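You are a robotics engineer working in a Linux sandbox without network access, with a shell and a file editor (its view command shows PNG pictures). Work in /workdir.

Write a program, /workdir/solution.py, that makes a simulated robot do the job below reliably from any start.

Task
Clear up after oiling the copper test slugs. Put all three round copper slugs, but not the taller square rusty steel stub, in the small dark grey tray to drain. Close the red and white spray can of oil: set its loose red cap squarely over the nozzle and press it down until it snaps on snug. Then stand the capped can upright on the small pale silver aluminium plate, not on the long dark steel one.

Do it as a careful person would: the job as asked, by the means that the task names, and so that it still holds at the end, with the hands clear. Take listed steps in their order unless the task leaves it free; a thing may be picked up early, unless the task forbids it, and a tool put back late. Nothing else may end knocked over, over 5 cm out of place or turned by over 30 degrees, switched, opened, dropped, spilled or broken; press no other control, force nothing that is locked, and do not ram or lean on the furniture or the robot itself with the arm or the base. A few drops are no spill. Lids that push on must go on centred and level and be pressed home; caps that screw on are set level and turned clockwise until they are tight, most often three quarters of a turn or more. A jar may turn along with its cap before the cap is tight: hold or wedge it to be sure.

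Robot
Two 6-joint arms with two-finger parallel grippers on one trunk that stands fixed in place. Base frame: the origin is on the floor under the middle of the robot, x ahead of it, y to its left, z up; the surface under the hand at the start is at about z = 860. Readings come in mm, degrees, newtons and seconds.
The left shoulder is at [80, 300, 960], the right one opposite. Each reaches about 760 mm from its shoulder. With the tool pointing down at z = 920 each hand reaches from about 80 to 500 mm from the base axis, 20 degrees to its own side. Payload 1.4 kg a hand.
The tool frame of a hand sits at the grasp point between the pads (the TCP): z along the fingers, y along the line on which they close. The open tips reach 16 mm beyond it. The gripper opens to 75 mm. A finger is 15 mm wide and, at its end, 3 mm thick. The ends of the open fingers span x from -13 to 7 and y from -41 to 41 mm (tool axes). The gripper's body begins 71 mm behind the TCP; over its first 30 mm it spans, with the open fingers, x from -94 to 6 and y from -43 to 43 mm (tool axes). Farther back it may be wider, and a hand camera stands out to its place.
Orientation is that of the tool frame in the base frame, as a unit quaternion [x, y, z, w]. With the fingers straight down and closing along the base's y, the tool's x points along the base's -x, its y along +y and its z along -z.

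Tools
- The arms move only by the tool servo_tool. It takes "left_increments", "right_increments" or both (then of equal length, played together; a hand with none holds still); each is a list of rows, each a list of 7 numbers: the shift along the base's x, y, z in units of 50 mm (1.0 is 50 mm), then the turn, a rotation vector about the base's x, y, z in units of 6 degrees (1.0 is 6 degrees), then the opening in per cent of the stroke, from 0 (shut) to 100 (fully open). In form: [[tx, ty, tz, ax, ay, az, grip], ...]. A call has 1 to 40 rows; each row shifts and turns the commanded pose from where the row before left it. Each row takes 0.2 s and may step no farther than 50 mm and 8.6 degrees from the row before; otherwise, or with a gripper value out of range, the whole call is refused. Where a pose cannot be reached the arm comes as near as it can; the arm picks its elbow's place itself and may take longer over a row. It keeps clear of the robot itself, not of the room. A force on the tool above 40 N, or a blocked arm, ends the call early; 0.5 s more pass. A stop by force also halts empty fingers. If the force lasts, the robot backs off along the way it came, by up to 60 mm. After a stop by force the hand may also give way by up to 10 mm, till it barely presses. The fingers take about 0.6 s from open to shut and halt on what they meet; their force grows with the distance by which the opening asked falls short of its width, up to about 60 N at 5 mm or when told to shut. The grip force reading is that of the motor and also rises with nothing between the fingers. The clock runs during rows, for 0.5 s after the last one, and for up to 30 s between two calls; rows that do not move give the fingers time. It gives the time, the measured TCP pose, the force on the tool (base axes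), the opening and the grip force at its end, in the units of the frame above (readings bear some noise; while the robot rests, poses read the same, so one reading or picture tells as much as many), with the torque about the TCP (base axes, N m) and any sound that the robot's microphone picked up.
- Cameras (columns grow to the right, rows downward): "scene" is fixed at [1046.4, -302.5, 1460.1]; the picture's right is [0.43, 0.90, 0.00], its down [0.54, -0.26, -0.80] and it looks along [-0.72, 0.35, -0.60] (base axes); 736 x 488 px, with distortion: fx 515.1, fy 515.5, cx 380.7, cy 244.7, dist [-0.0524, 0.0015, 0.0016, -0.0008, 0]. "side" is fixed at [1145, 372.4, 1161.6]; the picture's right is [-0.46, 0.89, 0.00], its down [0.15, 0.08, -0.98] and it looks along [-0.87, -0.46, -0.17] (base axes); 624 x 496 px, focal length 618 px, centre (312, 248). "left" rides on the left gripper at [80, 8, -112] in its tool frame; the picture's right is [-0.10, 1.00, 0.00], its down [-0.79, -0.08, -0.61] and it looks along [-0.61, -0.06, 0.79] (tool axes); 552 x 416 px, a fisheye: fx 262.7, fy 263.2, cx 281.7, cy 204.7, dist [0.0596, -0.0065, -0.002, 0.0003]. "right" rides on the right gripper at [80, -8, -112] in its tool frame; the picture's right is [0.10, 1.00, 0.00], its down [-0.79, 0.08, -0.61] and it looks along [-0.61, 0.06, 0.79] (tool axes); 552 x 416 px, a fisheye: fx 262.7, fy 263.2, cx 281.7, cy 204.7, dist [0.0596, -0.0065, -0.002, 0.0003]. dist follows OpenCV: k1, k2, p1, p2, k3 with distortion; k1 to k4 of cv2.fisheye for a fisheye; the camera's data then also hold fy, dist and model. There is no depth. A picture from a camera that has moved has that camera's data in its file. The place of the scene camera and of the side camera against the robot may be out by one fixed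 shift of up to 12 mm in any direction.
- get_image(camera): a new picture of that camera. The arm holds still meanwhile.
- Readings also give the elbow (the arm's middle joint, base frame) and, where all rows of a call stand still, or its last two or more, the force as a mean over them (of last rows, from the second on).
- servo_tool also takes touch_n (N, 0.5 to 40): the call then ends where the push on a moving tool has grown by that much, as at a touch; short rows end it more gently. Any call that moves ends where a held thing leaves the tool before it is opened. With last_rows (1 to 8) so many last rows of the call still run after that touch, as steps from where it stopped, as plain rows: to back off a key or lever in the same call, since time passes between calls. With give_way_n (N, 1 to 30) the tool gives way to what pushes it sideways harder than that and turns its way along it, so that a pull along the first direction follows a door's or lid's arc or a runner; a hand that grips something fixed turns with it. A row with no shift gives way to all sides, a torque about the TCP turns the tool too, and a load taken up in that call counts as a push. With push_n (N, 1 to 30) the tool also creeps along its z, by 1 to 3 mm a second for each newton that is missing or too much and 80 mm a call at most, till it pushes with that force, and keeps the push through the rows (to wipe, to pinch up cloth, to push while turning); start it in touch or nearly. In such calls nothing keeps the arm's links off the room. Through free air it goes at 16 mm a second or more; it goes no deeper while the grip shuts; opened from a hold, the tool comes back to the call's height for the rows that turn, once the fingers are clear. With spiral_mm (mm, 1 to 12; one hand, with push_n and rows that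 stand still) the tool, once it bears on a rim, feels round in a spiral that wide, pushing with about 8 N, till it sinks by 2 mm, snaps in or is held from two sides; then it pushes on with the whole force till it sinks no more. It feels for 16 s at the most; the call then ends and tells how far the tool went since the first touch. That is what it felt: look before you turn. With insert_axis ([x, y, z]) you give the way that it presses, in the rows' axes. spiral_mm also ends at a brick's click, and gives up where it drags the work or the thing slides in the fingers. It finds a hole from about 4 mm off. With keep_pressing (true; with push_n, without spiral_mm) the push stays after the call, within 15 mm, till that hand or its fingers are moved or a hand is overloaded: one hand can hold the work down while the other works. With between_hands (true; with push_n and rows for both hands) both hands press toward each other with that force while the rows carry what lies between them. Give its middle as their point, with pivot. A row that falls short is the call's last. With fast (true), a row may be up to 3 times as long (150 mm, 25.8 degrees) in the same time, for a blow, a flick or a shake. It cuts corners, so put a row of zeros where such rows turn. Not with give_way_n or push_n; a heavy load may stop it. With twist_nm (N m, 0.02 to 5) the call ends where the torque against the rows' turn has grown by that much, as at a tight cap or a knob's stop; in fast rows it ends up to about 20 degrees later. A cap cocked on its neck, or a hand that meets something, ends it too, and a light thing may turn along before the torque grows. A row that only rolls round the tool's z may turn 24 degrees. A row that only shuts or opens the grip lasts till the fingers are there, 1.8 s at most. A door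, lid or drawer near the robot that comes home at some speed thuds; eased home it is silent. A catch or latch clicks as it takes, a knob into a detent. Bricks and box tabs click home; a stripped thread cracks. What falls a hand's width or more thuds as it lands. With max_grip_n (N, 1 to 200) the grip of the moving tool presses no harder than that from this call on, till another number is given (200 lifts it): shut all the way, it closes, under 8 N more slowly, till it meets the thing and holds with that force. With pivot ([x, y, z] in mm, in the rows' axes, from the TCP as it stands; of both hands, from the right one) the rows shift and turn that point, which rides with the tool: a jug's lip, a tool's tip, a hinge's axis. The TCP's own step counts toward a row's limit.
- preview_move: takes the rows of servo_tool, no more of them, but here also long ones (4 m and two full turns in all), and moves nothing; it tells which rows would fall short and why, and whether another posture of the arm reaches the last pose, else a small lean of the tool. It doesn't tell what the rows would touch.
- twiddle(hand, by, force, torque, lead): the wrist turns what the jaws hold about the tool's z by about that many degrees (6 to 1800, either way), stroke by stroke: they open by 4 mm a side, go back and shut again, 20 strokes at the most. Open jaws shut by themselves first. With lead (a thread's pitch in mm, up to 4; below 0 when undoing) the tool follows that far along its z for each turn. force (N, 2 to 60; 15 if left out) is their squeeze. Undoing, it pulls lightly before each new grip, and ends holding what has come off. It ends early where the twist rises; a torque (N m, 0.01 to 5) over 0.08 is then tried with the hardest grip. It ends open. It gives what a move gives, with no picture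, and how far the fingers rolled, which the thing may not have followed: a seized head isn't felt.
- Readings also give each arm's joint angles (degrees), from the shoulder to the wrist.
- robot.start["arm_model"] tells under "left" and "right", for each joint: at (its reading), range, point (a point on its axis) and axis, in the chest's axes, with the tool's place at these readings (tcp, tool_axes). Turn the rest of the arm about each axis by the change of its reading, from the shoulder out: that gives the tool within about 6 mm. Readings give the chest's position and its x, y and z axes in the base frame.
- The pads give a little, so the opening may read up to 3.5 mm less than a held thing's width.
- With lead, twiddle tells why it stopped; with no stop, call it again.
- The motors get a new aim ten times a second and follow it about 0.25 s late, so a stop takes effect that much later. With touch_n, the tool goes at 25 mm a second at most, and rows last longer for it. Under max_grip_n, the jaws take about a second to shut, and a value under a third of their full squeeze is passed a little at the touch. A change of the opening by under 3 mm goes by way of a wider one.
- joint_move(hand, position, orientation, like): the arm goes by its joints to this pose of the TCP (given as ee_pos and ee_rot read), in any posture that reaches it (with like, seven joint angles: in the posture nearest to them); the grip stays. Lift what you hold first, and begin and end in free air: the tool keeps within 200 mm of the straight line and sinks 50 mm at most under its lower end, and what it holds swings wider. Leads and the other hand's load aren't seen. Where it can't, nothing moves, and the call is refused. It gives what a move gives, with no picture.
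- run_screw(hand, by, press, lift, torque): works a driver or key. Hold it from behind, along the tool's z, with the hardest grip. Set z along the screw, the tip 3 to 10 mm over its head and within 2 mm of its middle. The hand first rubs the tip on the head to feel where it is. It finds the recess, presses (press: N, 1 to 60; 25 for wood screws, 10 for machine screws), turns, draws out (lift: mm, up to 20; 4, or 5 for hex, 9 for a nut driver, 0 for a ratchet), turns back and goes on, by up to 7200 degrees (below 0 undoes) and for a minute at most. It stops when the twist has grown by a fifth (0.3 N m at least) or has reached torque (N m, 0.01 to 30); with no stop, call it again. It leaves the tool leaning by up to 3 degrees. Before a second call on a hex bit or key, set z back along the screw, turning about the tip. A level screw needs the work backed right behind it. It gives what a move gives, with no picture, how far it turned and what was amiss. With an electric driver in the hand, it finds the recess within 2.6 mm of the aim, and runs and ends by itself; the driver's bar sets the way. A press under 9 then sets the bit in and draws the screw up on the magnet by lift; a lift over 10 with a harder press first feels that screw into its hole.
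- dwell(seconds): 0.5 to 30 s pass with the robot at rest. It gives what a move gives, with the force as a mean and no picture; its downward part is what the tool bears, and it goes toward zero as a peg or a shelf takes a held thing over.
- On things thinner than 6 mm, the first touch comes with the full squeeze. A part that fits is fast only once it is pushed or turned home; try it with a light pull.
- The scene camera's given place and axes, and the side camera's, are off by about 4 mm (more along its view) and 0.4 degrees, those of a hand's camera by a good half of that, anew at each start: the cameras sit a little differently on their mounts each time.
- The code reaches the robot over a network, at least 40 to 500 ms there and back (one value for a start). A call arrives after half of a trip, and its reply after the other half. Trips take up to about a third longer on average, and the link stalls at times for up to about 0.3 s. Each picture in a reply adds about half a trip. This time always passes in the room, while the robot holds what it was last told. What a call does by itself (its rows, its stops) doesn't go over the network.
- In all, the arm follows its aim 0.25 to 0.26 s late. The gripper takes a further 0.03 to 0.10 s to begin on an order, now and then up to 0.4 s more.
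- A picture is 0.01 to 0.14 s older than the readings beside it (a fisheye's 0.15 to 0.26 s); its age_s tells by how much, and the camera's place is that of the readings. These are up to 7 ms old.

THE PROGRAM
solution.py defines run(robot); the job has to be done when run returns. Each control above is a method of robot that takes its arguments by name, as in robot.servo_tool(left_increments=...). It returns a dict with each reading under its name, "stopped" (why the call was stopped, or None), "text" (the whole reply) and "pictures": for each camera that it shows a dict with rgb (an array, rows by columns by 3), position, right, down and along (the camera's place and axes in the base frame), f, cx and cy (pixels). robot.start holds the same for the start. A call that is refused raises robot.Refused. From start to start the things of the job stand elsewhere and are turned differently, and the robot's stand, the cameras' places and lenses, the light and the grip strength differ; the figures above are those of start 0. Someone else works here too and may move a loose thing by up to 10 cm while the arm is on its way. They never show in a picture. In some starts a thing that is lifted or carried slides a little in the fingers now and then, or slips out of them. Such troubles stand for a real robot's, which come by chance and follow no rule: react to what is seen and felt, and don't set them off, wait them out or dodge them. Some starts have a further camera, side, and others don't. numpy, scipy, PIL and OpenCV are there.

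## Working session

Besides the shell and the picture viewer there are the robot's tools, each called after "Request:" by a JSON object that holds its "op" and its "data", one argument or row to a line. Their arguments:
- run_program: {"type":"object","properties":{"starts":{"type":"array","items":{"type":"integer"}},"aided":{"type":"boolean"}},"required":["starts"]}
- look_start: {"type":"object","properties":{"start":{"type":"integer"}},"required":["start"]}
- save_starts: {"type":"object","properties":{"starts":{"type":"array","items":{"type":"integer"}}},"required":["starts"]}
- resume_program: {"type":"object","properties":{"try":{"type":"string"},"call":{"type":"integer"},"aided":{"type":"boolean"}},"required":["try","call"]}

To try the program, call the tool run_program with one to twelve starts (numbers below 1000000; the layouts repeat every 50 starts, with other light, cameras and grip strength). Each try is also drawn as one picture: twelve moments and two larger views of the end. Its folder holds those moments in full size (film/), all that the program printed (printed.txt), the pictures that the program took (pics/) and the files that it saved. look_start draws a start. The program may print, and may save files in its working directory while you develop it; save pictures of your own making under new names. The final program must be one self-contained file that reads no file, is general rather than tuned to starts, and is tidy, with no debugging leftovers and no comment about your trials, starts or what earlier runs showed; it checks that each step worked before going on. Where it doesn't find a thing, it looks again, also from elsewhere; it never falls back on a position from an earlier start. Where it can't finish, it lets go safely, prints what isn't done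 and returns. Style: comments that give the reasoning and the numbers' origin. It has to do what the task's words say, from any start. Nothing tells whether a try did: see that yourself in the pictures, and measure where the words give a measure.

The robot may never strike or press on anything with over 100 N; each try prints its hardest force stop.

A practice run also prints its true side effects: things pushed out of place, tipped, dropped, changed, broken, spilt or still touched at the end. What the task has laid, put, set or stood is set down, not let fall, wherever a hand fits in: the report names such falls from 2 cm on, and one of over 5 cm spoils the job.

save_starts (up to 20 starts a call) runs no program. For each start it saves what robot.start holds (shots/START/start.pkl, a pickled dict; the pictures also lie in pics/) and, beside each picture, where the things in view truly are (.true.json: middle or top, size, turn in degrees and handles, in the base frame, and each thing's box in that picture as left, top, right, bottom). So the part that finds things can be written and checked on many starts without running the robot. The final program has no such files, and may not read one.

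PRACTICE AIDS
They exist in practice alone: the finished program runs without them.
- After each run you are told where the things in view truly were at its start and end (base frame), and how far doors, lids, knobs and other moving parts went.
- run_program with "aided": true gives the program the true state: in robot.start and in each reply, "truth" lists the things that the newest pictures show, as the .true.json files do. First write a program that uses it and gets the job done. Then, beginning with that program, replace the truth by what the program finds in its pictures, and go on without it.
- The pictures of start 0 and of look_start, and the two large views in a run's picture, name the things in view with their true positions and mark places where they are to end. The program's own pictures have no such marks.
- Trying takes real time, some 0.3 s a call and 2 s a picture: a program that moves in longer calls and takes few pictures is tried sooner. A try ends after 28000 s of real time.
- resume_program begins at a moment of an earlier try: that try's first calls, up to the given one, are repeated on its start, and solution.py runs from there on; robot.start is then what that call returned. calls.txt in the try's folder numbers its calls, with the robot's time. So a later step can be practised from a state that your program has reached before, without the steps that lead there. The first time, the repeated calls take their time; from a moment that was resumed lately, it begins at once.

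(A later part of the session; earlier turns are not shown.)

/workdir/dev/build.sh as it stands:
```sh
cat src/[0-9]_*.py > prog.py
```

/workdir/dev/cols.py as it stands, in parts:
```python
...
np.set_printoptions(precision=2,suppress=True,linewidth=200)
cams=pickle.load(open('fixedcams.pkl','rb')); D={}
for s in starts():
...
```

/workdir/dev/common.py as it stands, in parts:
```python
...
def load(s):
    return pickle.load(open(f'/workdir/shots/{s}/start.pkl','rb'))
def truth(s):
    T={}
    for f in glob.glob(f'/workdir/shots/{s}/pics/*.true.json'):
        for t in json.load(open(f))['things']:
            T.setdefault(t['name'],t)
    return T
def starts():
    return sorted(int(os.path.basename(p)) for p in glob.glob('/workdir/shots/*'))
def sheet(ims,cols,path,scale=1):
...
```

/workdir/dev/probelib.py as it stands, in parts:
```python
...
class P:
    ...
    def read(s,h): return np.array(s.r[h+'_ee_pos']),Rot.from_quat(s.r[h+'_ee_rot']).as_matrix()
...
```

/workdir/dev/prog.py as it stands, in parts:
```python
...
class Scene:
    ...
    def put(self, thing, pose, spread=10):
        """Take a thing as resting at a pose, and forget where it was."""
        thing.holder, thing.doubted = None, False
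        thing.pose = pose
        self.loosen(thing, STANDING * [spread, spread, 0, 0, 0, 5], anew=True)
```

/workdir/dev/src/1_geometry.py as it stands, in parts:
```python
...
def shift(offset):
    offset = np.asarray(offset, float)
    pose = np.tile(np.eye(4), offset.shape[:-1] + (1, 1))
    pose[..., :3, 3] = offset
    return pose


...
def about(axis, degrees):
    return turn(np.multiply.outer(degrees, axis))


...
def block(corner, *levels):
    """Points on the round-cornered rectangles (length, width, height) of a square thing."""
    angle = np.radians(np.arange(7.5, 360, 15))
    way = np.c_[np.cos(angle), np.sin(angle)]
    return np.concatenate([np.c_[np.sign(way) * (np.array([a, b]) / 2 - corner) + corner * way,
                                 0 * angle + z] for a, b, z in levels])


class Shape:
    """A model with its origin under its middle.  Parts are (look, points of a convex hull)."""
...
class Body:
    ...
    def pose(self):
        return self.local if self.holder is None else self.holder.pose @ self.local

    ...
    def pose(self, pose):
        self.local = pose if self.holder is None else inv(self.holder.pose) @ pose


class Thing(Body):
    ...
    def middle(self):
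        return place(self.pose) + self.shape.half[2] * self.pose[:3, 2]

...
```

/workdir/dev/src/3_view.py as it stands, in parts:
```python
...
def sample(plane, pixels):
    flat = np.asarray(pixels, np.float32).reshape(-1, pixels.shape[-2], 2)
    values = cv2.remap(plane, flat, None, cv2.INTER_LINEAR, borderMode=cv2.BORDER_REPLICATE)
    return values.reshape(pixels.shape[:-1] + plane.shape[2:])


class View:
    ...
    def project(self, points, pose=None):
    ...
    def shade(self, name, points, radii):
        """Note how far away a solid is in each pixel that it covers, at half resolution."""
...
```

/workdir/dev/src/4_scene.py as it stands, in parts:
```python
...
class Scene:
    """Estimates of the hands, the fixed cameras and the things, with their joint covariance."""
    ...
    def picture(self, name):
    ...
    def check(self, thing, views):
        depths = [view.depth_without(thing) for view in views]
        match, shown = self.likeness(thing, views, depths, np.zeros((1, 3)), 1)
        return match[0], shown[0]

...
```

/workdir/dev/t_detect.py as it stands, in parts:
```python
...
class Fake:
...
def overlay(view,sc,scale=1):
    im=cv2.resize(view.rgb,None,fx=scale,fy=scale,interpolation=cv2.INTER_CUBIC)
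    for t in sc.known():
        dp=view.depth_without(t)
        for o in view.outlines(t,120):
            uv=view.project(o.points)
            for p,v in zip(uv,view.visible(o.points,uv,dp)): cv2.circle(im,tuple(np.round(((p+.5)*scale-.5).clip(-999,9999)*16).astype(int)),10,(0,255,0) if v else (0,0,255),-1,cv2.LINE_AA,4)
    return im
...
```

```bash
cd /workdir/dev; cat src/3_view.py src/4_scene.py
```

```text
# ---------------------------------------------------------------- pictures

# For each look: the plane in which its outline shows, the step there that counts as a clear
# edge, and whether the thing may be lighter or darker than what is behind it.
EDGES = {"copper": ("orange", 12, False), "red": ("red", 20, False), "tray": ("dark", 7, False),
         "rust": ("dark", 7, True), "plate": ("dark", 5, True), "label": ("dark", 5, True)}
Outline = namedtuple("Outline", "look points normals marks")


def camera_pose(picture):
    pose = shift(picture["position"])
    axes = np.array([picture["right"], picture["down"], picture["along"]]).T
    pose[:3, :3] = Rotation.from_matrix(axes).as_matrix()
    return pose


def sample(plane, pixels):
    flat = np.asarray(pixels, np.float32).reshape(-1, pixels.shape[-2], 2)
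    values = cv2.remap(plane, flat, None, cv2.INTER_LINEAR, borderMode=cv2.BORDER_REPLICATE)
    return values.reshape(pixels.shape[:-1] + plane.shape[2:])


class View:
    """A picture, and the body (a hand or a fixed camera) that it was taken from."""

    def __init__(self, picture, body, mount):
        self.body, self.mount = body, mount
        self.focal = np.array([picture["f"], picture.get("fy", picture["f"])])
        self.centre = np.array([picture["cx"], picture["cy"]])
        self.fisheye = picture.get("model") == "fisheye"
        self.lens = np.r_[picture.get("dist", []), np.zeros(5)]
        self.rgb = picture["rgb"]
        self.height, self.width = self.rgb.shape[:2]
        self.slopes, self.depths = {}, {}
        self.read_colours()

    def read_colours(self):
        rgb = cv2.GaussianBlur(self.rgb.astype(np.float32), (0, 0), 0.7)
        # The bench is grey: its median colour gives the white balance and the light level.
        pixels = self.project(grid(np.arange(450, 800, 10), np.arange(-400, 400, 10), [BENCH]))
        pixels = pixels[self.inside(pixels)]
        bench = sample(rgb, pixels) if len(pixels) > 50 else rgb[::8, ::8].reshape(-1, 3)
        bench = bench[bench.mean(1) >= np.percentile(bench.mean(1), 30)] + 1
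        r, g, b = np.moveaxis(rgb / np.median(bench / bench.mean(1, keepdims=True), 0), 2, 0)
        light = (r + g + b) / 3 / np.median(bench.mean(1))
        self.planes = {"orange": r - b, "red": r - g, "dark": -60 * np.log(g + 15)}
        # Measured ranges of warmth and hue: copper 0.27 to 0.53 and 0.25 to 0.35, the cap over
        # 0.5 and about 0, rust 0.15 to 0.3 and 0.3 to 0.4.  Tray and plate are grey; the tray has
        # under 0.9 of the bench's light, the aluminium 1.0 to 1.5, the steel plate about 0.75.
        warmth, hue = (r - b) / (r + 10), (g - b) / (np.abs(r - b) + 3)
        brown, grey = ramp(hue, 0.12, 0.2) * ramp(hue, 0.52, 0.42), ramp(warmth, 0.2, 0.08)
        self.colours = {
            "copper": ramp(warmth, 0.2, 0.34) * brown,
            "red": ramp(warmth, 0.2, 0.45) * ramp(hue, 0.2, 0.1),
            "rust": 0.4 + 0.6 * ramp(warmth, 0.08, 0.18) * ramp(warmth, 0.42, 0.32) * brown,
            "label": ramp(warmth, 0.4, 0.2) * ramp(light, 0.25, 0.5),
            "tray": grey * ramp(light, 1.3, 0.85),
            "plate": grey * ramp(light, 0.65, 0.95)}

    @property
    def pose(self):
        return self.body.pose @ self.mount

    def project(self, points, pose=None):
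        pose = self.pose if pose is None else pose
        x, y, z = np.moveaxis((points - place(pose)[..., None, :]) @ pose[..., :3, :3], -1, 0)
        k = self.lens
        if self.fisheye:
            across = np.hypot(x, y) + 1e-9
            angle = np.minimum(np.arctan2(across, z), 1.6)
            a2 = angle * angle
            gain = angle * (1 + a2 * (k[0] + a2 * (k[1] + a2 * (k[2] + a2 * k[3])))) / across
            u, v = x * gain, y * gain
        else:
            x, y = x / np.maximum(z, 1), y / np.maximum(z, 1)
            r2 = np.minimum(x * x + y * y, 2)
            gain = 1 + r2 * (k[0] + r2 * (k[1] + r2 * k[4]))
            u = x * gain + 2 * k[2] * x * y + k[3] * (r2 + 2 * x * x)
            v = y * gain + 2 * k[3] * x * y + k[2] * (r2 + 2 * y * y)
        return np.stack([u, v], -1) * self.focal + self.centre

    def inside(self, pixels):
        u, v = pixels[..., 0], pixels[..., 1]
        inside = (u > 3) & (v > 3) & (u < self.width - 4) & (v < self.height - 4)
        if self.fisheye:  # its picture is black beyond about 1.1 focal lengths
            inside &= np.hypot(u - self.centre[0], v - self.centre[1]) < 1.08 * self.focal[0]
        return inside

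    def shade(self, name, points, radii):
        """Note how far away a solid is in each pixel that it covers, at half resolution."""
        ranges = norm(points - place(self.pose), axis=1)
        pixels = np.clip(self.project(points) / 2, -999, 999).round().astype(int)
        sizes = np.ceil(self.focal[0] / 2 * radii / np.maximum(ranges, radii)).astype(int)
        ahead = (points - place(self.pose)) @ self.pose[:3, 2] > 0
        depth = np.full(((self.height + 1) // 2, (self.width + 1) // 2), np.inf, np.float32)
        for i in np.argsort(-ranges):
            if ahead[i]:
                cv2.circle(depth, tuple(pixels[i].tolist()), int(sizes[i]), float(ranges[i]), -1)
        self.depths[name] = depth

    def depth_without(self, thing):
        return np.minimum.reduce([d for name, d in self.depths.items() if name != thing.name])

    def visible(self, points, pixels, depth):
        u, v = (np.clip(pixels[..., i] / 2, 0, depth.shape[1 - i] - 1).astype(int) for i in (0, 1))
        return self.inside(pixels) & (norm(points - place(self.pose), axis=-1) < depth[v, u] + 5)

    def outlines(self, thing, most):
        """For each part: points along its outline, their outward normals in the picture,
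        and (look, points) that ought to show that look's colour."""
        eye, pose, outlines = place(self.pose), thing.pose, []
        for look, hull in thing.shape.parts:
            hull = apply(pose, hull)
            middle = hull.mean(0)
            axes = np.linalg.svd((middle - eye)[None])[2]  # along and across the line of sight
            rays = (hull - eye) @ axes.T
            flat = 1000 * rays[:, 1:] / np.maximum(np.abs(rays[:, :1]), 1)
            corners = hull[cv2.convexHull(flat.astype(np.float32), returnPoints=False)[:, 0]]
            corners = np.vstack([corners, corners[:1]])
            rays = (corners - eye) / norm(corners - eye, axis=1, keepdims=True)
            way = np.r_[0, np.cumsum(norm(np.diff(rays, axis=0), axis=1))] * self.focal[0]
            stops = np.linspace(0, way[-1], int(np.clip(way[-1] / 4, 20, most)), endpoint=False)
            stops = (stops + np.array([[-0.7], [0], [0.7]])) % way[-1]
            points = np.stack([np.interp(stops, way, corners[:, i]) for i in range(3)], -1)
            marks = [(look, np.vstack([middle + (points[1, ::3] - middle) * k for k in (0.4, 0.8)]))]
            if look == "label":
                # The dome hides the far half of the label's top edge; the near half shows.
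                local, toward = apply(inv(pose), points), apply(inv(pose), eye[None])[0, :2]
                hidden = (local[1, :, 2] > LABEL_TOP - 0.01) & (local[1, :, :2] @ toward < 32.5 ** 2)
                local[:, hidden] *= [-1, -1, 1]
                points = apply(pose, local)
                front = lathe((32.5, 0))[::2]
                front = front[front[:, :2] @ toward > 18 * norm(toward)]
                marks = [("red", apply(pose, front + 10 * Z)),
                         (look, apply(pose, np.vstack([front + 70 * Z, front + 120 * Z])))]
            before, pixels, after = self.project(points)
            normals = (after - before)[:, ::-1] * [1, -1]
            normals /= norm(normals, axis=1, keepdims=True) + 1e-9
            normals *= np.sign(np.sum(normals * (pixels - self.project(middle[None]))))
            outlines.append(Outline(look, points[1], normals, marks))
        return outlines

    def edge_strength(self, outline, pixels, blur):
        """From 0 to 1: whether an edge of the right kind and direction runs through the pixels."""
        plane, clear, either_way = EDGES[outline.look]
        if (plane, blur) not in self.slopes:
            smooth = cv2.GaussianBlur(self.planes[plane].astype(np.float32), (0, 0), blur)
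            slope = np.dstack([cv2.Sobel(smooth, -1, 1, 0), cv2.Sobel(smooth, -1, 0, 1)]) / 8
            self.slopes[plane, blur] = slope * (2.5 * blur + 1)  # scaled to the step's height
        slope = sample(self.slopes[plane, blur], pixels)
        across = -np.sum(slope * outline.normals, -1)
        along = np.sum(slope * outline.normals[:, ::-1] * [1, -1], -1)
        step = np.maximum((np.abs(across) if either_way else across) - 1.5 * np.abs(along), 0)
        return step / (step + 0.5 * clear)

    def likeness(self, thing, offsets, blur, depth):
        """For the thing shifted by each offset: how well it matches, and how much of it shows."""
        strengths, shown, colours = [], [], []
        for outline in self.outlines(thing, 40):
            points = outline.points + offsets[:, None]
            pixels = self.project(points)
            shown.append(self.visible(points, pixels, depth))
            strengths.append(self.edge_strength(outline, pixels, blur) * shown[-1])
            for look, marks in outline.marks:
                if len(marks):
                    points = marks + offsets[:, None]
                    pixels = self.project(points)
                    seen = self.visible(points, pixels, depth)
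                    fits = sample(self.colours[look].astype(np.float32), pixels) * seen
                    colours.append((fits.sum(1) + 0.6) / (seen.sum(1) + 1))
        shown = np.hstack(shown).mean(1)
        return np.hstack(strengths).mean(1) / (shown + 1e-6) * np.prod(colours, 0), shown

    def find_edges(self, thing, reach):
        """Outline points, the pixels that each moves across the outline per mm of shift,
        and how many pixels outward the edge in the picture lies."""
        depth, found = self.depth_without(thing), []
        offsets = np.arange(-reach, reach + 0.1, 0.25)
        for outline in self.outlines(thing, 120):
            plane, clear, either_way = EDGES[outline.look]
            points, normals = outline.points, outline.normals
            pixels = self.project(points)
            lines = pixels[:, None] + offsets[:, None] * normals[:, None]
            # Five lines side by side quieten the grain.
            steps = 0
            for aside in np.arange(-2, 3)[:, None, None] * normals[:, ::-1] * [1, -1]:
                inner, outer = (sample(self.planes[plane].astype(np.float32),
                                       lines + (aside + k * normals)[:, None]) for k in (-1, 1))
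                steps = steps + (inner - outer) / 5
            steps = np.abs(steps) if either_way else steps
            peaks = np.zeros_like(steps)
            peaks[:, 1:-1] = steps[:, 1:-1] * (steps[:, 1:-1] >= np.maximum(steps[:, :-2], steps[:, 2:]))
            best = np.argmax(peaks * np.exp(-(offsets / reach) ** 2), 1)
            good = self.visible(points, pixels, depth) & (peaks[np.arange(len(best)), best] > 0.4 * clear)
            gains = np.stack([np.sum((self.project(points + axis) - pixels) * normals, 1)
                              for axis in (X, Y, Z)], 1)
            found.append((points[good], gains[good], offsets[best][good]))
        return found

    def finger_offset(self, arm):
        """How far along the tool's y the open fingers lie from where the camera's data put them."""
        z = np.linspace(-22, 4, 14)
        shifts = grid(np.arange(-8, 8.1, 1), np.arange(-7, 7.1, 0.25), [0])
        steps = 0
        for side in (-1, 1):  # the pads' far edges stand dark against what lies beyond
            edge = np.c_[np.interp(z, FINGER[:, 0], FINGER[:, 1]), 0 * z + side * arm.opening / 2, z]
            inner, outer = (sample(self.planes["dark"].astype(np.float32), self.project(
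                edge + shifts[:, None] + k * side * Y, self.mount)) for k in (0.8, -0.8))
            steps = steps + np.tanh((inner - outer) / 40).mean(1)
        return shifts[np.argmax(steps), 1]


# ---------------------------------------------------------------- what is where

WORK_LOW, WORK_HIGH = np.array([280.0, -500.0]), np.array([830.0, 480.0])  # what a hand can reach
FOUND = 0.25  # likeness from which a thing counts as seen
STANDING = np.array([1, 1, 0, 0, 0, 1.0])  # a thing on the bench can only slide and turn


def resting_poses(shape, fallen):
    """The ways in which a thing can rest with its middle over the origin."""
    if shape.radius is None:
        yaws = np.arange(0, 90, 15) if shape is STUB else np.arange(0, 180, 7.5)
        return about(Z, yaws)
    lying = shift(shape.radius * Z) @ about(Y, 90) @ shift(-shape.half[2] * Z)
    yaws = np.arange(0, 180 if shape in (TALL_SLUG, SMALL_SLUG) else 360, 15)
    return [np.eye(4), *(about(Z, yaws) @ lying if fallen else [])]


class Scene:
    """Estimates of the hands, the fixed cameras and the things, with their joint covariance."""

    def __init__(self, robot):
        self.robot, self.random = robot, np.random.default_rng(0)
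        self.arms = [Arm(robot, "left"), Arm(robot, "right")]
        self.cameras = {name: Body(name, camera_pose(picture))
                        for name, picture in robot.start["pictures"].items()
                        if name not in ("left", "right")}
        self.slugs = [Thing("tall slug", TALL_SLUG), Thing("first small slug", SMALL_SLUG),
                      Thing("second small slug", SMALL_SLUG)]
        self.cap, self.can, self.stub = Thing("cap", CAP), Thing("can", CAN), Thing("stub", STUB)
        self.tray, self.plate = Thing("tray", TRAY), Thing("plate", PLATE)
        # The most striking come first, so that they mask the others in a search.
        self.things = [self.can, self.cap, *self.slugs, self.tray, self.stub, self.plate]
        bodies = [*self.arms, *self.cameras.values(), *self.things]
        self.slot = {body.name: slice(6 * i, 6 * i + 6) for i, body in enumerate(bodies)}
        self.covariance = np.zeros((6 * len(bodies),) * 2)
        # The errors that the task states for the hands and for the fixed cameras.
        for arm in self.arms:
            self.loosen(arm, [5, 5, 5, 3, 3, 3])
        for camera in self.cameras.values():
            self.loosen(camera, [6, 6, 6, 0.35, 0.35, 0.35])

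    def loosen(self, body, spread, anew=False):
        slot = self.slot[body.name]
        if anew:
            self.covariance[slot, :] = self.covariance[:, slot] = 0
        self.covariance[slot, slot] += np.diag(np.square(spread))

    def known(self):
        return [thing for thing in self.things if thing.known]

    def standing(self):
        return [thing for thing in self.known() if thing.holder is None]

    def floor(self, point):
        """The height of what a thing rests on at a point."""
        for support, height in ((self.tray, TRAY_FLOOR), (self.plate, PLATE.height)):
            if support.known and support.covers(point, 0):
                return BENCH + height
        return BENCH

    # ---- taking and fitting pictures

    def picture(self, name):
        picture = self.robot.get_image(camera=name)["pictures"][name]
        if name in self.cameras:
            return View(picture, self.cameras[name], np.eye(4))
        arm = next(arm for arm in self.arms if arm.name == name)
        # The reading's error changes with the posture: by about 10 mm and 1.5 degrees
        # across the bench, and a little with any move or load.
        step = difference(arm.seen_from, arm.reading)
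        way = min(norm(step[:3]) + 4 * norm(step[3:]), 400)
        self.loosen(arm, np.repeat([0.7 + way / 50, 0.25 + way / 350], 3))
        arm.seen_from = arm.reading
        return View(picture, arm, arm.mount)

    def shade(self, view):
        view.depths = {}
        for thing in self.known():
            if thing is not self.plate:
                view.shade(thing.name, *thing.spheres())
        for arm in self.arms:
            own = view.body is arm
            spheres = [arm.finger_spheres(arm.pose, arm.opening), arm.other_spheres(arm.pose, not own)]
            points, radii = (np.concatenate(part) for part in zip(*spheres))
            view.shade(arm.name, points, radii + (0 if own else 5))

    def align(self, view):
        """Bring a hand's picture within a few pixels, by trying poses as its covariance allows."""
        slot = self.slot[view.body.name]
        spread, best = self.covariance[slot, slot] + np.diag([4, 4, 4, 0.1, 0.1, 0.1]), np.zeros(6)
        outlines = []
        for thing in self.standing():
            depth = view.depth_without(thing)
            for outline in view.outlines(thing, 40):
                seen = view.visible(outline.points, view.project(outline.points), depth)
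                if seen.any():
                    outlines.append(outline._replace(points=outline.points[seen],
                                                     normals=outline.normals[seen]))
        for scale, blur in ((1.5, 3), (0.5, 2), (0.2, 1)):
            steps = best + scale * self.random.multivariate_normal(np.zeros(6), spread, 1200)
            steps[0] = best
            poses = moved(view.body.pose, steps) @ view.mount
            scores = -0.5 * np.sum(steps @ inv(spread) * steps, 1)
            for outline in outlines:
                scores += view.edge_strength(outline, view.project(outline.points, poses), blur).sum(1)
            best = steps[np.argmax(scores)]
        return best

    def fit(self, view, things):
        """An iterated Kalman update from the edges of these things in one picture."""
        bodies = [*self.arms, *self.cameras.values(), *self.known()]
        size = len(self.covariance)
        total = np.zeros(size)
        self.shade(view)
        if view.body in self.arms:
            step = self.align(view)
            total[self.slot[view.body.name]] = step
            view.body.pose = moved(view.body.pose, step)
            self.shade(view)
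        for reach in (6, 4, 3, 2, 2):
            rows, misses, groups = [np.zeros((0, size))], [np.zeros(0)], []
            for thing in things:
                for points, gains, offsets in view.find_edges(thing, reach):
                    row = np.zeros((len(points), size))
                    for body, sign in ((thing, 1), (thing.holder, 1), (view.body, -1)):
                        if body is not None:
                            lever = np.radians(np.cross(points - place(body.pose), gains))
                            row[:, self.slot[body.name]] += sign * np.hstack([gains, lever])
                    groups += [len(rows)] * len(points)
                    rows.append(row)
                    misses.append(offsets)
            rows, misses = np.vstack(rows), np.concatenate(misses)
            # Blur and shading move a whole outline in or out by about 0.4 pixel: one more
            # unknown for each outline.
            members = np.equal.outer(groups, np.unique(groups)).astype(float)
            rows = np.hstack([rows, members])
            prior = np.zeros((rows.shape[1],) * 2)
            prior[:size, :size] = self.covariance
            prior[size:, size:] = 0.4 ** 2 * np.eye(members.shape[1])
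            done = np.r_[total, np.zeros(members.shape[1])]
            step = np.zeros(len(done))
            for _ in range(5):
                # Neighbouring points err alike, so each counts as if good to 1.3 pixels only;
                # points far off the rest count less still.
                weights = 1 / (1 + ((misses - rows @ step) / (reach / 3)) ** 2) / 1.3 ** 2
                posterior = prior @ inv(np.eye(len(done)) + (rows.T * weights) @ rows @ prior)
                step = posterior @ (rows.T * weights) @ (misses + rows @ done) - done
            for body in bodies:
                body.pose = moved(body.pose, step[self.slot[body.name]])
            total += step[:size]
        posterior = posterior[:size, :size]
        self.covariance = (posterior + posterior.T) / 2

    # ---- searching

    def likeness(self, thing, views, depths, offsets, blur):
        """A match from 0 to 1 over all views, marked down where little of the thing shows."""
        sums = np.zeros((2, len(offsets)))
        for view, depth in zip(views, depths):
            match, shown = view.likeness(thing, offsets, blur + (view.body in self.arms), depth)
            sums += [match * shown, shown]
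        return sums[0] / np.maximum(sums[1] + 0.05, 0.6), sums[1]

    def check(self, thing, views):
        depths = [view.depth_without(thing) for view in views]
        match, shown = self.likeness(thing, views, depths, np.zeros((1, 3)), 1)
        return match[0], shown[0]

    def search(self, thing, views, low, high, fallen=False):
        """The best match for the thing with its middle between two corners: (likeness, pose)."""
        depths = [view.depth_without(thing) for view in views]
        others = [other for other in self.standing() if other not in (thing, self.plate)]
        spacing = 6 if thing in (self.tray, self.plate) else 4
        low, high = np.maximum(low, WORK_LOW), np.minimum(high, WORK_HIGH)
        spots = grid(np.arange(low[0], high[0], spacing), np.arange(low[1], high[1], spacing), [BENCH])
        # Skip the places that are taken, and those where no view shows the thing's colour.
        for other in others:
            spots = spots[other.distance(spots + 15 * Z) > min(thing.shape.half[:2]) - 6]
        look = thing.shape.parts[0][0]
        marks = spots + min(thing.shape.half[2], 20) * Z
        fits = np.zeros(len(spots), bool)
        for view in views:
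            colour = cv2.dilate(view.colours["red" if look == "label" else look].astype(np.float32),
                                np.ones((5, 5) if look != "label" else (25, 25)))
            pixels = view.project(marks)
            fits |= view.inside(pixels) & (sample(colour, pixels[:, None])[:, 0] > 0.5)
        spots = spots[fits]
        # An outline hardly changes within a tile, so it is worked out once and shifted.
        tile = 70 if any(view.body in self.arms for view in views) else 160
        tiles = (spots[:, 0] // tile * 100 + spots[:, 1] // tile)
        candidates = []
        for key in np.unique(tiles):
            group = spots[tiles == key]
            middle = group.mean(0)
            for rest in resting_poses(thing.shape, fallen):
                trial = thing.at(shift(middle) @ rest)
                matches = self.likeness(trial, views, depths, group - middle, 2)[0]
                candidates.append((matches.max(), shift(group[np.argmax(matches)]) @ rest))
        best = (0.0, None)
        offsets = grid(np.linspace(-1, 1, 9), np.linspace(-1, 1, 9), [0]) * spacing
        for _, pose in sorted(candidates, key=lambda candidate: -candidate[0])[:6]:
            if thing.shape.radius:
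                pose = shift((self.floor(place(pose)) - BENCH) * Z) @ pose
            round_and_upright = thing.shape.radius and tilt_of(pose) < 45
            for yaw in [0] if round_and_upright else [-5, -2.5, 0, 2.5, 5]:
                trial = thing.at(moved(pose, [0, 0, 0, 0, 0, yaw]))
                matches = self.likeness(trial, views, depths, offsets, 1)[0]
                if matches.max() > best[0]:
                    best = (matches.max(), shift(offsets[np.argmax(matches)]) @ trial.pose)
        return best

    def put(self, thing, pose, spread=10):
        """Take a thing as resting at a pose, and forget where it was."""
        thing.holder, thing.doubted = None, False
        thing.pose = pose
        self.loosen(thing, STANDING * [spread, spread, 0, 0, 0, 5], anew=True)
```

```bash
cd /workdir/dev; cat t_detect.py common.py; cat probelib.py; cat probe3.py
```

```text
import sys,time
from common import *
import prog; from prog import *
NAMES={'can':'penetrating oil can','cap':'lid','tall slug':'tall copper slug','tray':'offcut tray','stub':'rusty steel stub','plate':'aluminium coupon'}
class Fake:
    def __init__(s,d): s.start=d
    def get_image(s,camera): return s.start
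def err(t,T):
    ns=[NAMES[t.name]] if t.name in NAMES else ['medium copper slug','short copper slug']
    return min((t.middle[:2]-T[n]['centre'][:2] for n in ns),key=norm)
def overlay(view,sc,scale=1):
    im=cv2.resize(view.rgb,None,fx=scale,fy=scale,interpolation=cv2.INTER_CUBIC)
    for t in sc.known():
        dp=view.depth_without(t)
        for o in view.outlines(t,120):
            uv=view.project(o.points)
            for p,v in zip(uv,view.visible(o.points,uv,dp)): cv2.circle(im,tuple(np.round(((p+.5)*scale-.5).clip(-999,9999)*16).astype(int)),10,(0,255,0) if v else (0,0,255),-1,cv2.LINE_AA,4)
    return im
def one(s,cams=('scene',)):
    sc=Scene(Fake(load(s)));T=truth(s); views=[sc.picture(c) for c in cams]; out=[];t0=time.time();bad=False
    for t in sc.things:
        for v in views: sc.shade(v)
        m,pose=sc.search(t,views,WORK_LOW,WORK_HIGH)
        if m>0.1: sc.put(t,pose)
        out.append(m)
    for v in views: sc.fit(v,sc.known())
    E=np.array([err(t,T) if t.known else [999,999] for t in sc.things]); E=norm(E-np.median(E,0),axis=1)
    # best wrong match
    sec=[]
    for t in sc.things:
        if not t.known or 'small' in t.name: sec.append(0); continue
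        ghost=t.at(t.pose); ghost.name='ghost'; sc.things.append(ghost)
        for v in views: sc.shade(v)
        pl=sc.plate; sc.plate=Thing('x',PLATE) if t is pl else pl
        if t is pl: [v.shade('ghost',*ghost.spheres()) for v in views]
        sec.append(sc.search(t,views,WORK_LOW,WORK_HIGH)[0] if SEC else 0); sc.things.pop(); sc.plate=pl
    for v in views: sc.shade(v)
    return s,out,E,sec,overlay(views[0],sc),time.time()-t0
SEC=len(sys.argv)>2
if __name__=='__main__':
    from multiprocessing import Pool
    S=eval(sys.argv[1]); R=Pool(2).map(one,S); ims=[]
    for s,out,E,sec,im,t in R:
        if E.max()>8 or min(out)<.35 or len(S)<8:
            print(s,' '.join('%.2f/%.0f'%(m,e) for m,e in zip(out,E)),'%.1fs'%t); cv2.putText(im,str(s),(5,25),0,.9,(255,255,0),2); ims.append(im)
    M=np.array([r[1] for r in R]);E=np.array([r[2] for r in R]);Q=np.array([r[3] for r in R]); np.set_printoptions(precision=2,suppress=True)
    print('can cap tall s1 s2 tray stub plate'); print('match',np.percentile(M,[0,10,50],0)); print('err',np.percentile(E,[50,90],0)); print('second',np.percentile(Q,[50,90,100],0),np.mean([r[5] for r in R]))
    if ims: sheet(ims[:6],2,'../view/a.png')
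import pickle, json, glob, os, numpy as np, cv2
def load(s):
    return pickle.load(open(f'/workdir/shots/{s}/start.pkl','rb'))
def truth(s):
    T={}
    for f in glob.glob(f'/workdir/shots/{s}/pics/*.true.json'):
        for t in json.load(open(f))['things']:
            T.setdefault(t['name'],t)
    return T
def starts():
    return sorted(int(os.path.basename(p)) for p in glob.glob('/workdir/shots/*'))
def sheet(ims,cols,path,scale=1):
    h=max(i.shape[0] for i in ims); w=max(i.shape[1] for i in ims)
    rows=(len(ims)+cols-1)//cols
    S=np.zeros((rows*h,cols*w,3),np.uint8)
    for k,i in enumerate(ims):
        S[k//cols*h:k//cols*h+i.shape[0],k%cols*w:k%cols*w+i.shape[1]]=i
    if scale!=1: S=cv2.resize(S,None,fx=scale,fy=scale,interpolation=cv2.INTER_AREA if scale<1 else cv2.INTER_CUBIC)
    cv2.imwrite(path,S[...,::-1])
import pickle, numpy as np
np.set_printoptions(precision=1,suppress=True,linewidth=200)
class P:
    def __init__(s,robot):
        s.robot=robot; s.r=robot.start; s.log=[]; s.moves=[]; s.arm={h:Arm(s.r,h) for h in('left','right')}; s.T={}; s.note(s.r)
        s.cmd={h:(np.array(s.r[h+'_ee_pos']),Rot.from_quat(s.r[h+'_ee_rot']).as_matrix()) for h in('left','right')}
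        s.corr={h:(np.zeros(3),np.eye(3)) for h in s.cmd}; s.grip={h:100 for h in s.cmd}
    def note(s,r):
        for t in r.get('truth',[]): s.T[t['name']]=t
    def read(s,h): return np.array(s.r[h+'_ee_pos']),Rot.from_quat(s.r[h+'_ee_rot']).as_matrix()
    def true(s,h):
        p,R=s.read(h); return p+s.corr[h][0],R@s.corr[h][1]
    def raw(s,h,p,R,grip=None,step=30,still=1,**k):
        if grip is not None: s.grip[h]=grip
        p0,R0=s.cmd[h]; d=p-p0; w=Rot.from_matrix(R@R0.T).as_rotvec(degrees=True)
        n=int(max(np.linalg.norm(d)/step,np.linalg.norm(w)/6))+1
        rows=[list(d/n/50)+list(w/n/6)+[s.grip[h]]]*n+[[0]*6+[s.grip[h]]]*still
        s.r=s.robot.servo_tool(**{h+'_increments':rows},**k); s.cmd[h]=(p,R); s.note(s.r); s.moves.append((h,p,R,s.r)); pickle.dump((s.robot.start,s.moves),open('moves.pkl','wb'))
        extra={a:b for a,b in s.r.items() if not a.startswith(('left','right','chest')) and a not in('text','truth','pictures','clock') and b}
        q=s.q(h); qc=s.arm[h].ik(p,R,q)[0]; qr=s.arm[h].ik(*s.read(h),q)[0]
        print(s.true(h)[0],'lag',s.read(h)[0]-p,'dq',(qr-qc).round(2).tolist(),'F',np.array(s.r.get(h+'_mean force',s.r[h+'_force'])),s.r[h+'_opening'],extra or '')
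    def go(s,h,p,R,settle=0,**k):
        p=np.array(p,float)-s.corr[h][0]; R=R@s.corr[h][1].T
        s.raw(h,p,R,**k)
        for _ in range(settle):
            e=p-s.read(h)[0]
            if np.linalg.norm(e)<.7: break
            s.raw(h,s.cmd[h][0]+.8*e,R)
    def pic(s,c):
        g=s.robot.get_image(camera=c); s.note(g); s.log.append((c,s.r,g,dict(s.T))); pickle.dump(s.log,open('log.pkl','wb')); return g
    def look(s,h,skip=()):
        g=s.pic(h); cam=Cam(g['pictures'][h]); R0,p0=cam.R.copy(),cam.pos.copy()
        x,sd,res,H=fit(cam,{n:t for n,t in s.T.items() if n not in skip}); p,R=s.read(h); D=cam.R@R0.T
        s.corr[h]=(cam.pos+D@(p-p0)-p,R.T@D@R); print('look',s.corr[h][0],Rot.from_matrix(s.corr[h][1]).as_rotvec(degrees=True),sd)
    def tell(s):
        s.pic('side')
        print('      ',*[(np.array(s.T[n]['centre'],int).tolist(),s.T[n]['tilt']) for n in('lid','penetrating oil can')])
    def q(s,h): return np.array(s.r[h+'_joint angles'])[[0,1,3,4,5,6]]
def run(robot):
    s=P(robot); h='left'
    s.go('right',s.true('right')[0]+[0,0,70],tool(0,0)); s.go('right',[330,-400,1080],tool(-20,35))
    s.go(h,s.true(h)[0]+[0,0,70],tool(0,0))
    cap=np.r_[s.T['lid']['centre'][:2],860+26]; can=np.r_[s.T['penetrating oil can']['centre'][:2],860]
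    R=tool(0,42)
    s.go(h,cap+[-10,0,45],R,settle=1); s.look(h)
    s.go(h,cap,R,settle=2,step=15)
    s.raw(h,*s.cmd[h],grip=0,still=5,max_grip_n=200); s.tell()
    s.go(h,cap+[0,0,60],R)
    s.go(h,[420,250,1080],R)
    R=tool(-48,42)
    s.go(h,can+[-10,12,26+190],R); s.look(h,('lid',)); s.tell()
    print('rest')
    for i in range(3): s.raw(h,*s.cmd[h],still=5)
    for name,d in (('down',[0,0,-2]),('up',[0,0,2]),('out',[1,-1.1,0]),('in',[-1,1.1,0]),('side',[1.1,1,0]),('back',[-1.1,-1,0])):
        print(name)
        for i in range(6): s.raw(h,s.cmd[h][0]+d,s.cmd[h][1],still=2)
    print('slow descents')
    for step in (2,4,10):
        s.raw(h,s.cmd[h][0]+[0,0,-24],s.cmd[h][1],step=step,still=2)
        s.raw(h,s.cmd[h][0]+[0,0,24],s.cmd[h][1],step=step,still=2)
    s.tell()
    off=np.array(s.T['lid']['centre'])-s.true(h)[0]; s.corr[h]=(s.corr[h][0]+off,s.corr[h][1])
    s.go(h,can+[0,0,23+165],R); s.tell()
    s.go(h,can+[0,0,23+145],R,step=4); s.tell()
    e=can-s.T['lid']['centre']; e[2]=-14
    s.raw(h,s.cmd[h][0]+e,s.cmd[h][1],step=3,still=2); s.tell()
    arm=s.arm[h]; K=np.array([80,80,80,10,10,10.]); q0=arm.ik(*s.cmd[h],s.q(h))[0]
    p,_,Pt,A=arm.fk(q0,True); J=np.cross(A,p-Pt)/1000
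    for F in range(3,37,3):
        pc,Rc=arm.fk(q0+np.degrees(J@[0,0,-F]/K)); print('F',F)
        s.raw(h,pc,Rc,step=5,still=2); s.tell()
        if s.r['stopped'] or s.T['penetrating oil can']['tilt']>3 or 'click' in s.r['text']: break
    print(s.r['text'][-300:]); s.pic(h)
    s.raw(h,*arm.fk(q0),step=10,still=2); s.tell()
    s.raw(h,*s.cmd[h],grip=100,still=4); s.tell()
    s.raw(h,s.cmd[h][0]+[-30,30,70],s.cmd[h][1]); s.tell(); s.pic(h)
```

```bash
cd /workdir/dev; export OMP_NUM_THREADS=1 OPENBLAS_NUM_THREADS=1
python - <<'E'
import re
p='src/3_view.py'; s=open(p).read()
old=s[s.index('def sample'):s.index('class View')]
new='''def sample(plane, pixels):
    """The plane's values at the pixels.  OpenCV takes these as an image of limited size."""
    count = pixels.size // 2
    flat = np.zeros((count // 512 + 1, 512, 2), np.float32)
    flat.reshape(-1, 2)[:count] = pixels.reshape(-1, 2)
    values = cv2.remap(plane, flat, None, cv2.INTER_LINEAR, borderMode=cv2.BORDER_REPLICATE)
    return values.reshape(-1, *plane.shape[2:])[:count].reshape(pixels.shape[:-1] + plane.shape[2:])


'''
s=s.replace(old,new)
s=s.replace('''        r, g, b = np.moveaxis(rgb / np.median(bench / bench.mean(1, keepdims=True), 0), 2, 0)''','''        r, g, b = cv2.split(rgb / np.median(bench / bench.mean(1, keepdims=True), 0))''')
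s=s.replace('.astype(np.float32), pixels)',', pixels)').replace('self.planes[plane].astype(np.float32)','self.planes[plane]').replace('self.planes["dark"].astype(np.float32)','self.planes["dark"]')
open(p,'w').write(s)
p='src/4_scene.py'; s=open(p).read()
s=s.replace('''view.colours["red" if look == "label" else look].astype(np.float32),''','''view.colours["red" if look == "label" else look],''').replace("sample(colour, pixels[:, None])[:, 0]","sample(colour, pixels)")
open(p,'w').write(s)
E
sh build.sh; python t_detect.py "range(6)"
```

```text
0 0.74/2 0.62/2 0.77/2 0.77/2 0.75/3 0.59/7 0.70/2 0.77/2 4.2s
1 0.67/1 0.72/1 0.62/1 0.79/0 0.79/1 0.62/14 0.62/1 0.67/1 5.8s
2 0.71/1 0.57/1 0.76/1 0.77/1 0.75/1 0.77/2 0.67/1 0.66/3 3.1s
3 0.63/2 0.76/1 0.75/1 0.78/0 0.79/2 0.71/1 0.51/1 0.62/4 4.4s
4 0.66/1 0.82/2 0.79/0 0.76/1 0.70/1 0.59/13 0.48/2 0.64/2 5.6s
5 0.57/1 0.59/2 0.67/2 0.75/2 0.69/0 0.69/1 0.72/2 0.58/9 5.5s
can cap tall s1 s2 tray stub plate
match [[0.57 0.57 0.62 0.75 0.69 0.59 0.48 0.58]
 [0.6  0.58 0.64 0.75 0.69 0.59 0.5  0.6 ]
 [0.66 0.67 0.75 0.77 0.75 0.66 0.64 0.65]]
err [[ 1.28  1.61  0.81  1.03  1.01  4.38  1.77  2.61]
 [ 1.76  2.32  2.1   2.08  2.44 13.52  2.43  6.42]]
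second [[0. 0. 0. 0. 0. 0. 0. 0.]
 [0. 0. 0. 0. 0. 0. 0. 0.]
 [0. 0. 0. 0. 0. 0. 0. 0.]] 4.783335328102112
```

View /workdir/view/a.png

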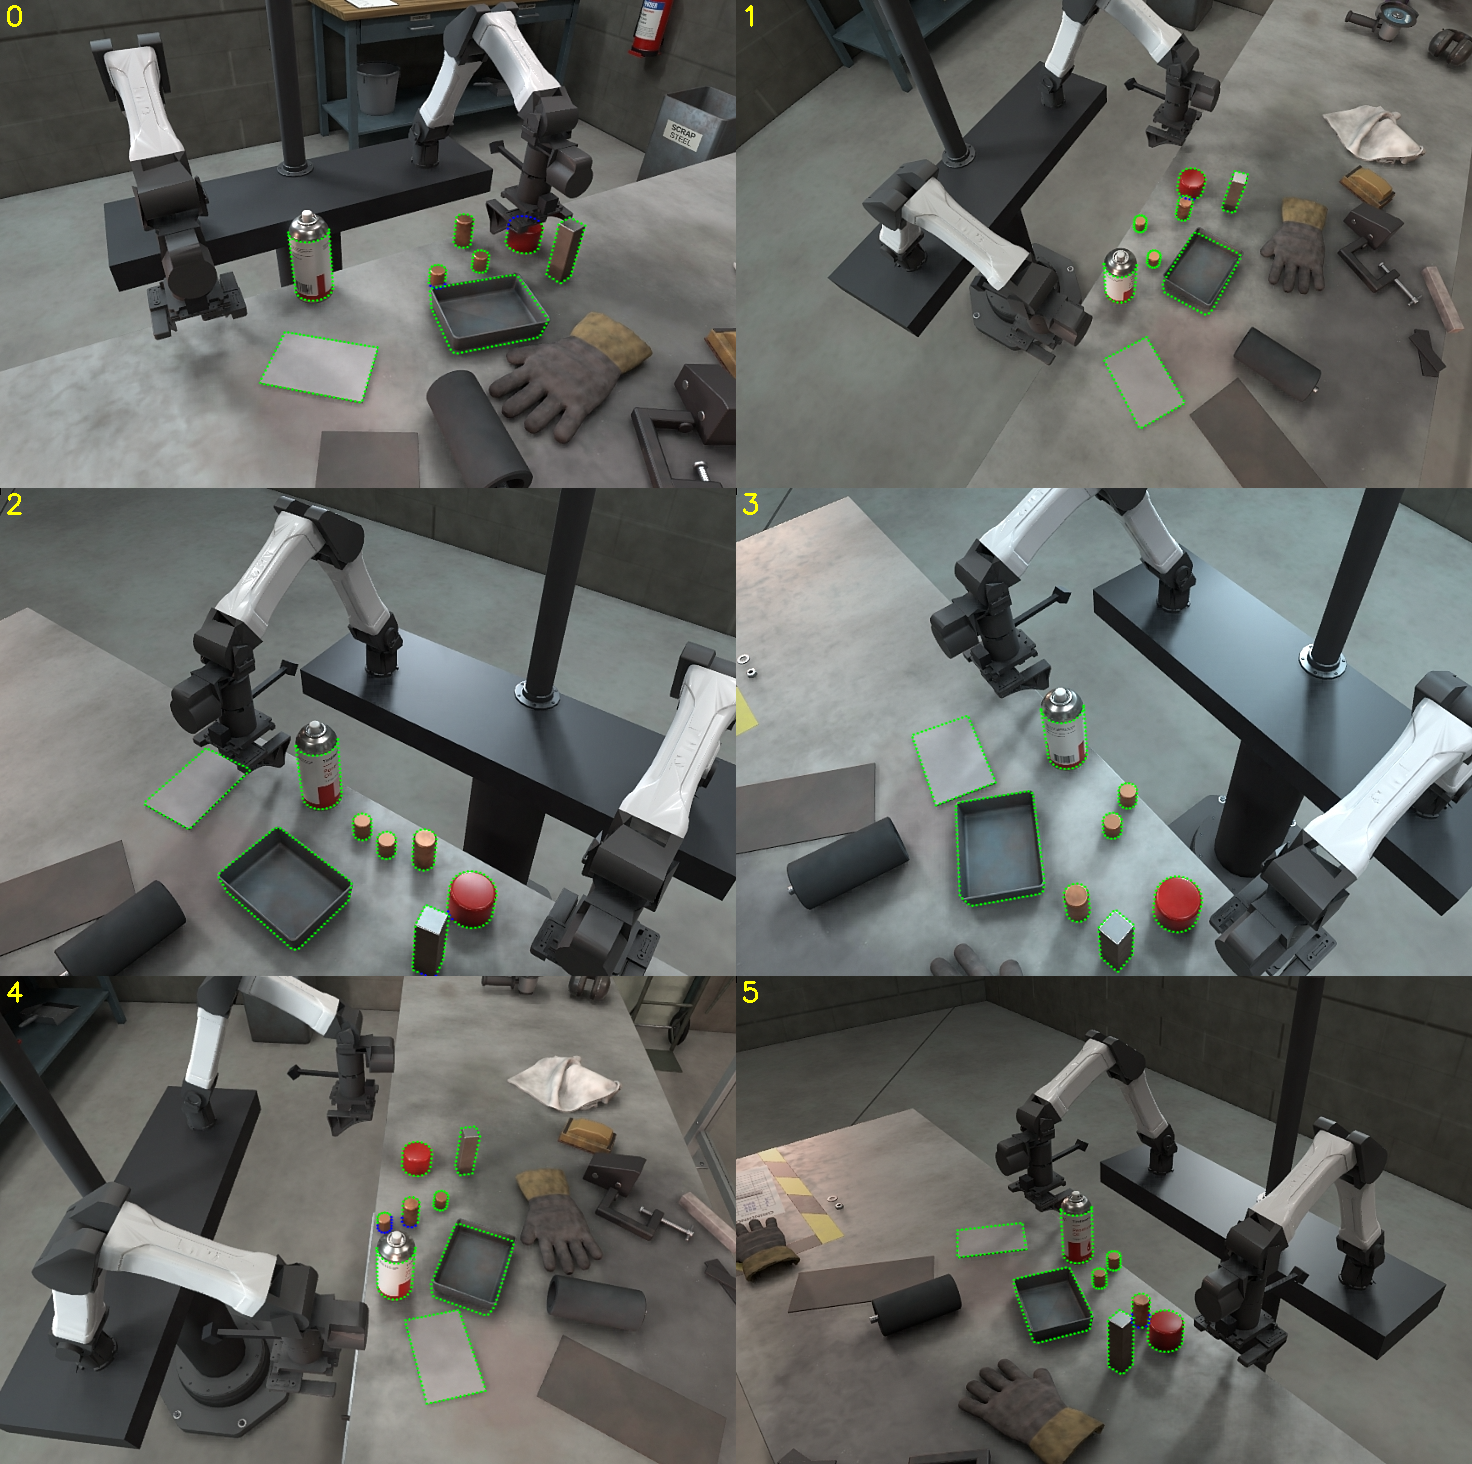

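```bash
cd /workdir/dev; export OMP_NUM_THREADS=1 OPENBLAS_NUM_THREADS=1
cat > t_tray.py <<'E'
from t_detect import *
import pickle
F=pickle.load(open('fixedcams.pkl','rb'))
ims=[]
for s in (0,1,4,2,3,5):
    sc=Scene(Fake(load(s)));T=truth(s); v=sc.picture('scene'); t=T['offcut tray']; print(s,t)
    p,R=F[s,'scene']; P=np.eye(4);P[:3,3]=p;P[:3,:3]=R if np.abs(R-v.pose[:3,:3]).max()<.1 else R.T; v.body.pose=P
    sc.put(sc.tray,shift([*t['centre'][:2],860])@about(Z,t['yaw'])); sc.shade(v)
    im=overlay(v,sc,3); c=(v.project(sc.tray.middle[None])[0]*3).astype(int); ims.append(im[max(c[1]-200,0):c[1]+200,c[0]-230:c[0]+230])
sheet(ims,3,'../view/a.png')
E
python t_tray.py
```

```text
0 {'name': 'offcut tray', 'centre': [579.0, 117.0, 877.0], 'size': [160.0, 120.0, 35.0], 'yaw': -102.0, 'tilt': 0, 'foot_top_z': [860.0, 895.0], 'box': [245, 361, 428, 463]}
1 {'name': 'offcut tray', 'centre': [656.0, -11.0, 877.0], 'size': [160.0, 120.0, 35.0], 'yaw': 84.0, 'tilt': 0, 'foot_top_z': [860.0, 895.0], 'box': [376, 259, 507, 330]}
4 {'name': 'offcut tray', 'centre': [710.0, -70.0, 877.0], 'size': [160.0, 120.0, 35.0], 'yaw': 72.0, 'tilt': 0, 'foot_top_z': [860.0, 895.0], 'box': [114, 301, 231, 377]}
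2 {'name': 'offcut tray', 'centre': [574.0, -92.0, 877.0], 'size': [160.0, 120.0, 35.0], 'yaw': 85.0, 'tilt': 0, 'foot_top_z': [860.0, 895.0], 'box': [273, 327, 435, 422]}
3 {'name': 'offcut tray', 'centre': [633.0, -49.0, 877.0], 'size': [160.0, 120.0, 35.0], 'yaw': -119.0, 'tilt': 0, 'foot_top_z': [860.0, 895.0], 'box': [331, 309, 486, 381]}
5 {'name': 'offcut tray', 'centre': [607.0, -21.0, 877.0], 'size': [160.0, 120.0, 35.0], 'yaw': -109.0, 'tilt': 0, 'foot_top_z': [860.0, 895.0], 'box': [328, 261, 460, 336]}
```

View /workdir/view/a.png

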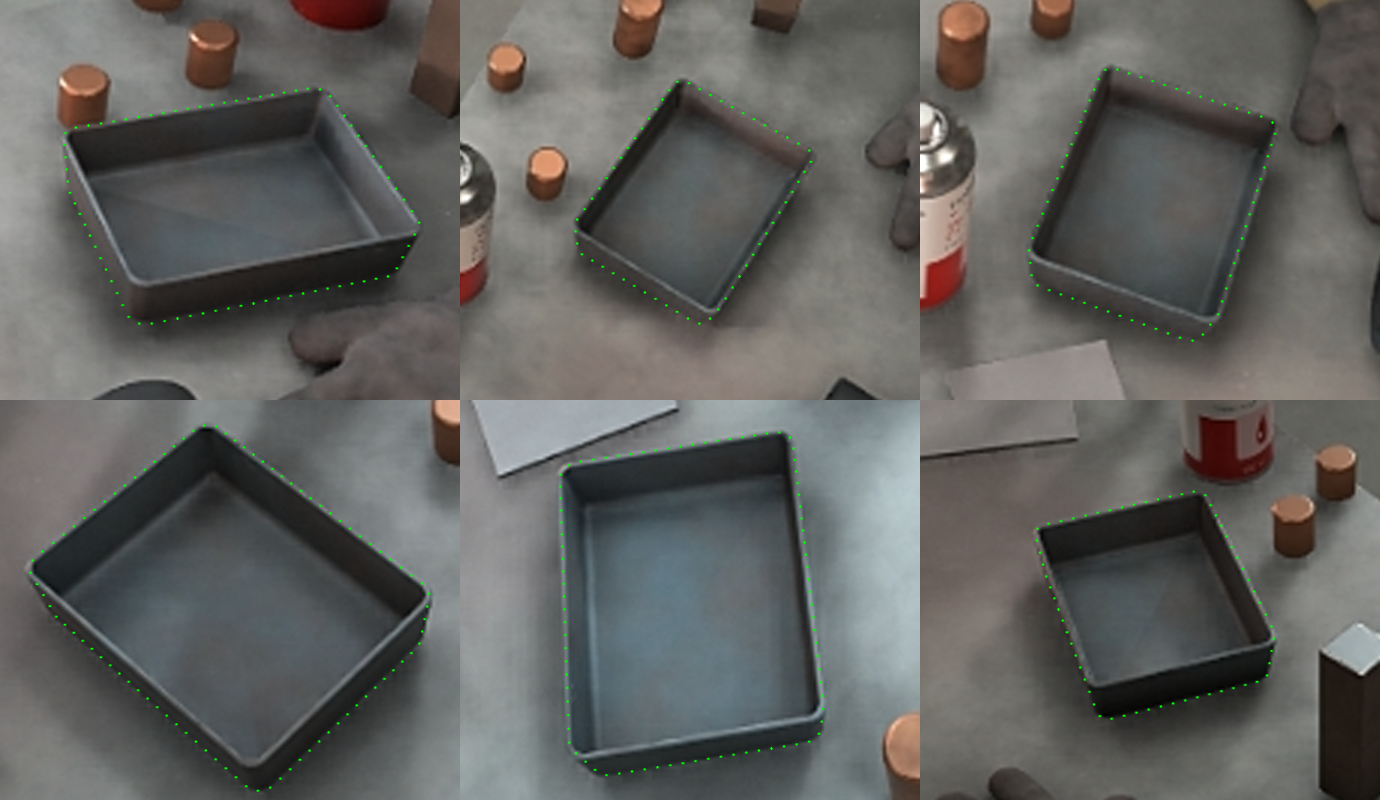

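```bash
cd /workdir/dev; export OMP_NUM_THREADS=1 OPENBLAS_NUM_THREADS=1
cat > t_tray.py <<'E'
from t_detect import *
import pickle
F=pickle.load(open('fixedcams.pkl','rb'))
res={}
for s in starts()[:40]:
  for cam in ('scene','side'):
    if (s,cam) not in F: continue
    sc=Scene(Fake(load(s)));T=truth(s); v=sc.picture(cam); t=T['offcut tray']
    p,R=F[s,cam]; P=np.eye(4);P[:3,3]=p;P[:3,:3]=R if np.abs(R-v.pose[:3,:3]).max()<.1 else R.T; v.body.pose=P
    sc.put(sc.tray,shift([*t['centre'][:2],860])@about(Z,t['yaw'])); sc.shade(v)
    for w in (0,1,2,3,4,5,6):
      for h in (33,34,35,36):
        sc.tray.shape=Shape((160,120,35),[('tray',block(8,(160-2*w,120-2*w,h)))]) 
        res.setdefault((cam,'rim',w,h),[]).append(sc.check(sc.tray,[v])[0])
    for w in (0,2,4,6,8,10,12):
      for u in (0,1,2,3):
        sc.tray.shape=Shape((160,120,35),[('tray',block(9,(160-2*w,120-2*w,0),(160-2*u,120-2*u,35)))]) 
        res.setdefault((cam,'sil',w,u),[]).append(sc.check(sc.tray,[v])[0])
for cam in ('scene','side'):
  for kind in ('rim','sil'):
    for k in sorted((k for k in res if k[:2]==(cam,kind)),key=lambda k:-np.mean(res[k]))[:4]: print(k,np.percentile(res[k],[0,10,50]).round(2))
E
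python t_tray.py
```

```text
('scene', 'rim', 4, 35) [0.39 0.43 0.55]
('scene', 'rim', 4, 36) [0.37 0.43 0.55]
('scene', 'rim', 3, 36) [0.39 0.42 0.55]
('scene', 'rim', 4, 34) [0.4  0.44 0.55]
('scene', 'sil', 2, 3) [0.31 0.43 0.65]
('scene', 'sil', 2, 2) [0.34 0.44 0.64]
('scene', 'sil', 4, 3) [0.37 0.41 0.63]
('scene', 'sil', 4, 2) [0.38 0.41 0.63]
('side', 'rim', 4, 34) [0.27 0.37 0.47]
('side', 'rim', 4, 35) [0.28 0.34 0.46]
('side', 'rim', 3, 35) [0.25 0.36 0.46]
('side', 'rim', 3, 34) [0.26 0.36 0.46]
('side', 'sil', 4, 3) [0.32 0.41 0.52]
('side', 'sil', 4, 2) [0.33 0.42 0.51]
('side', 'sil', 4, 1) [0.34 0.41 0.5 ]
('side', 'sil', 2, 3) [0.32 0.39 0.51]
```

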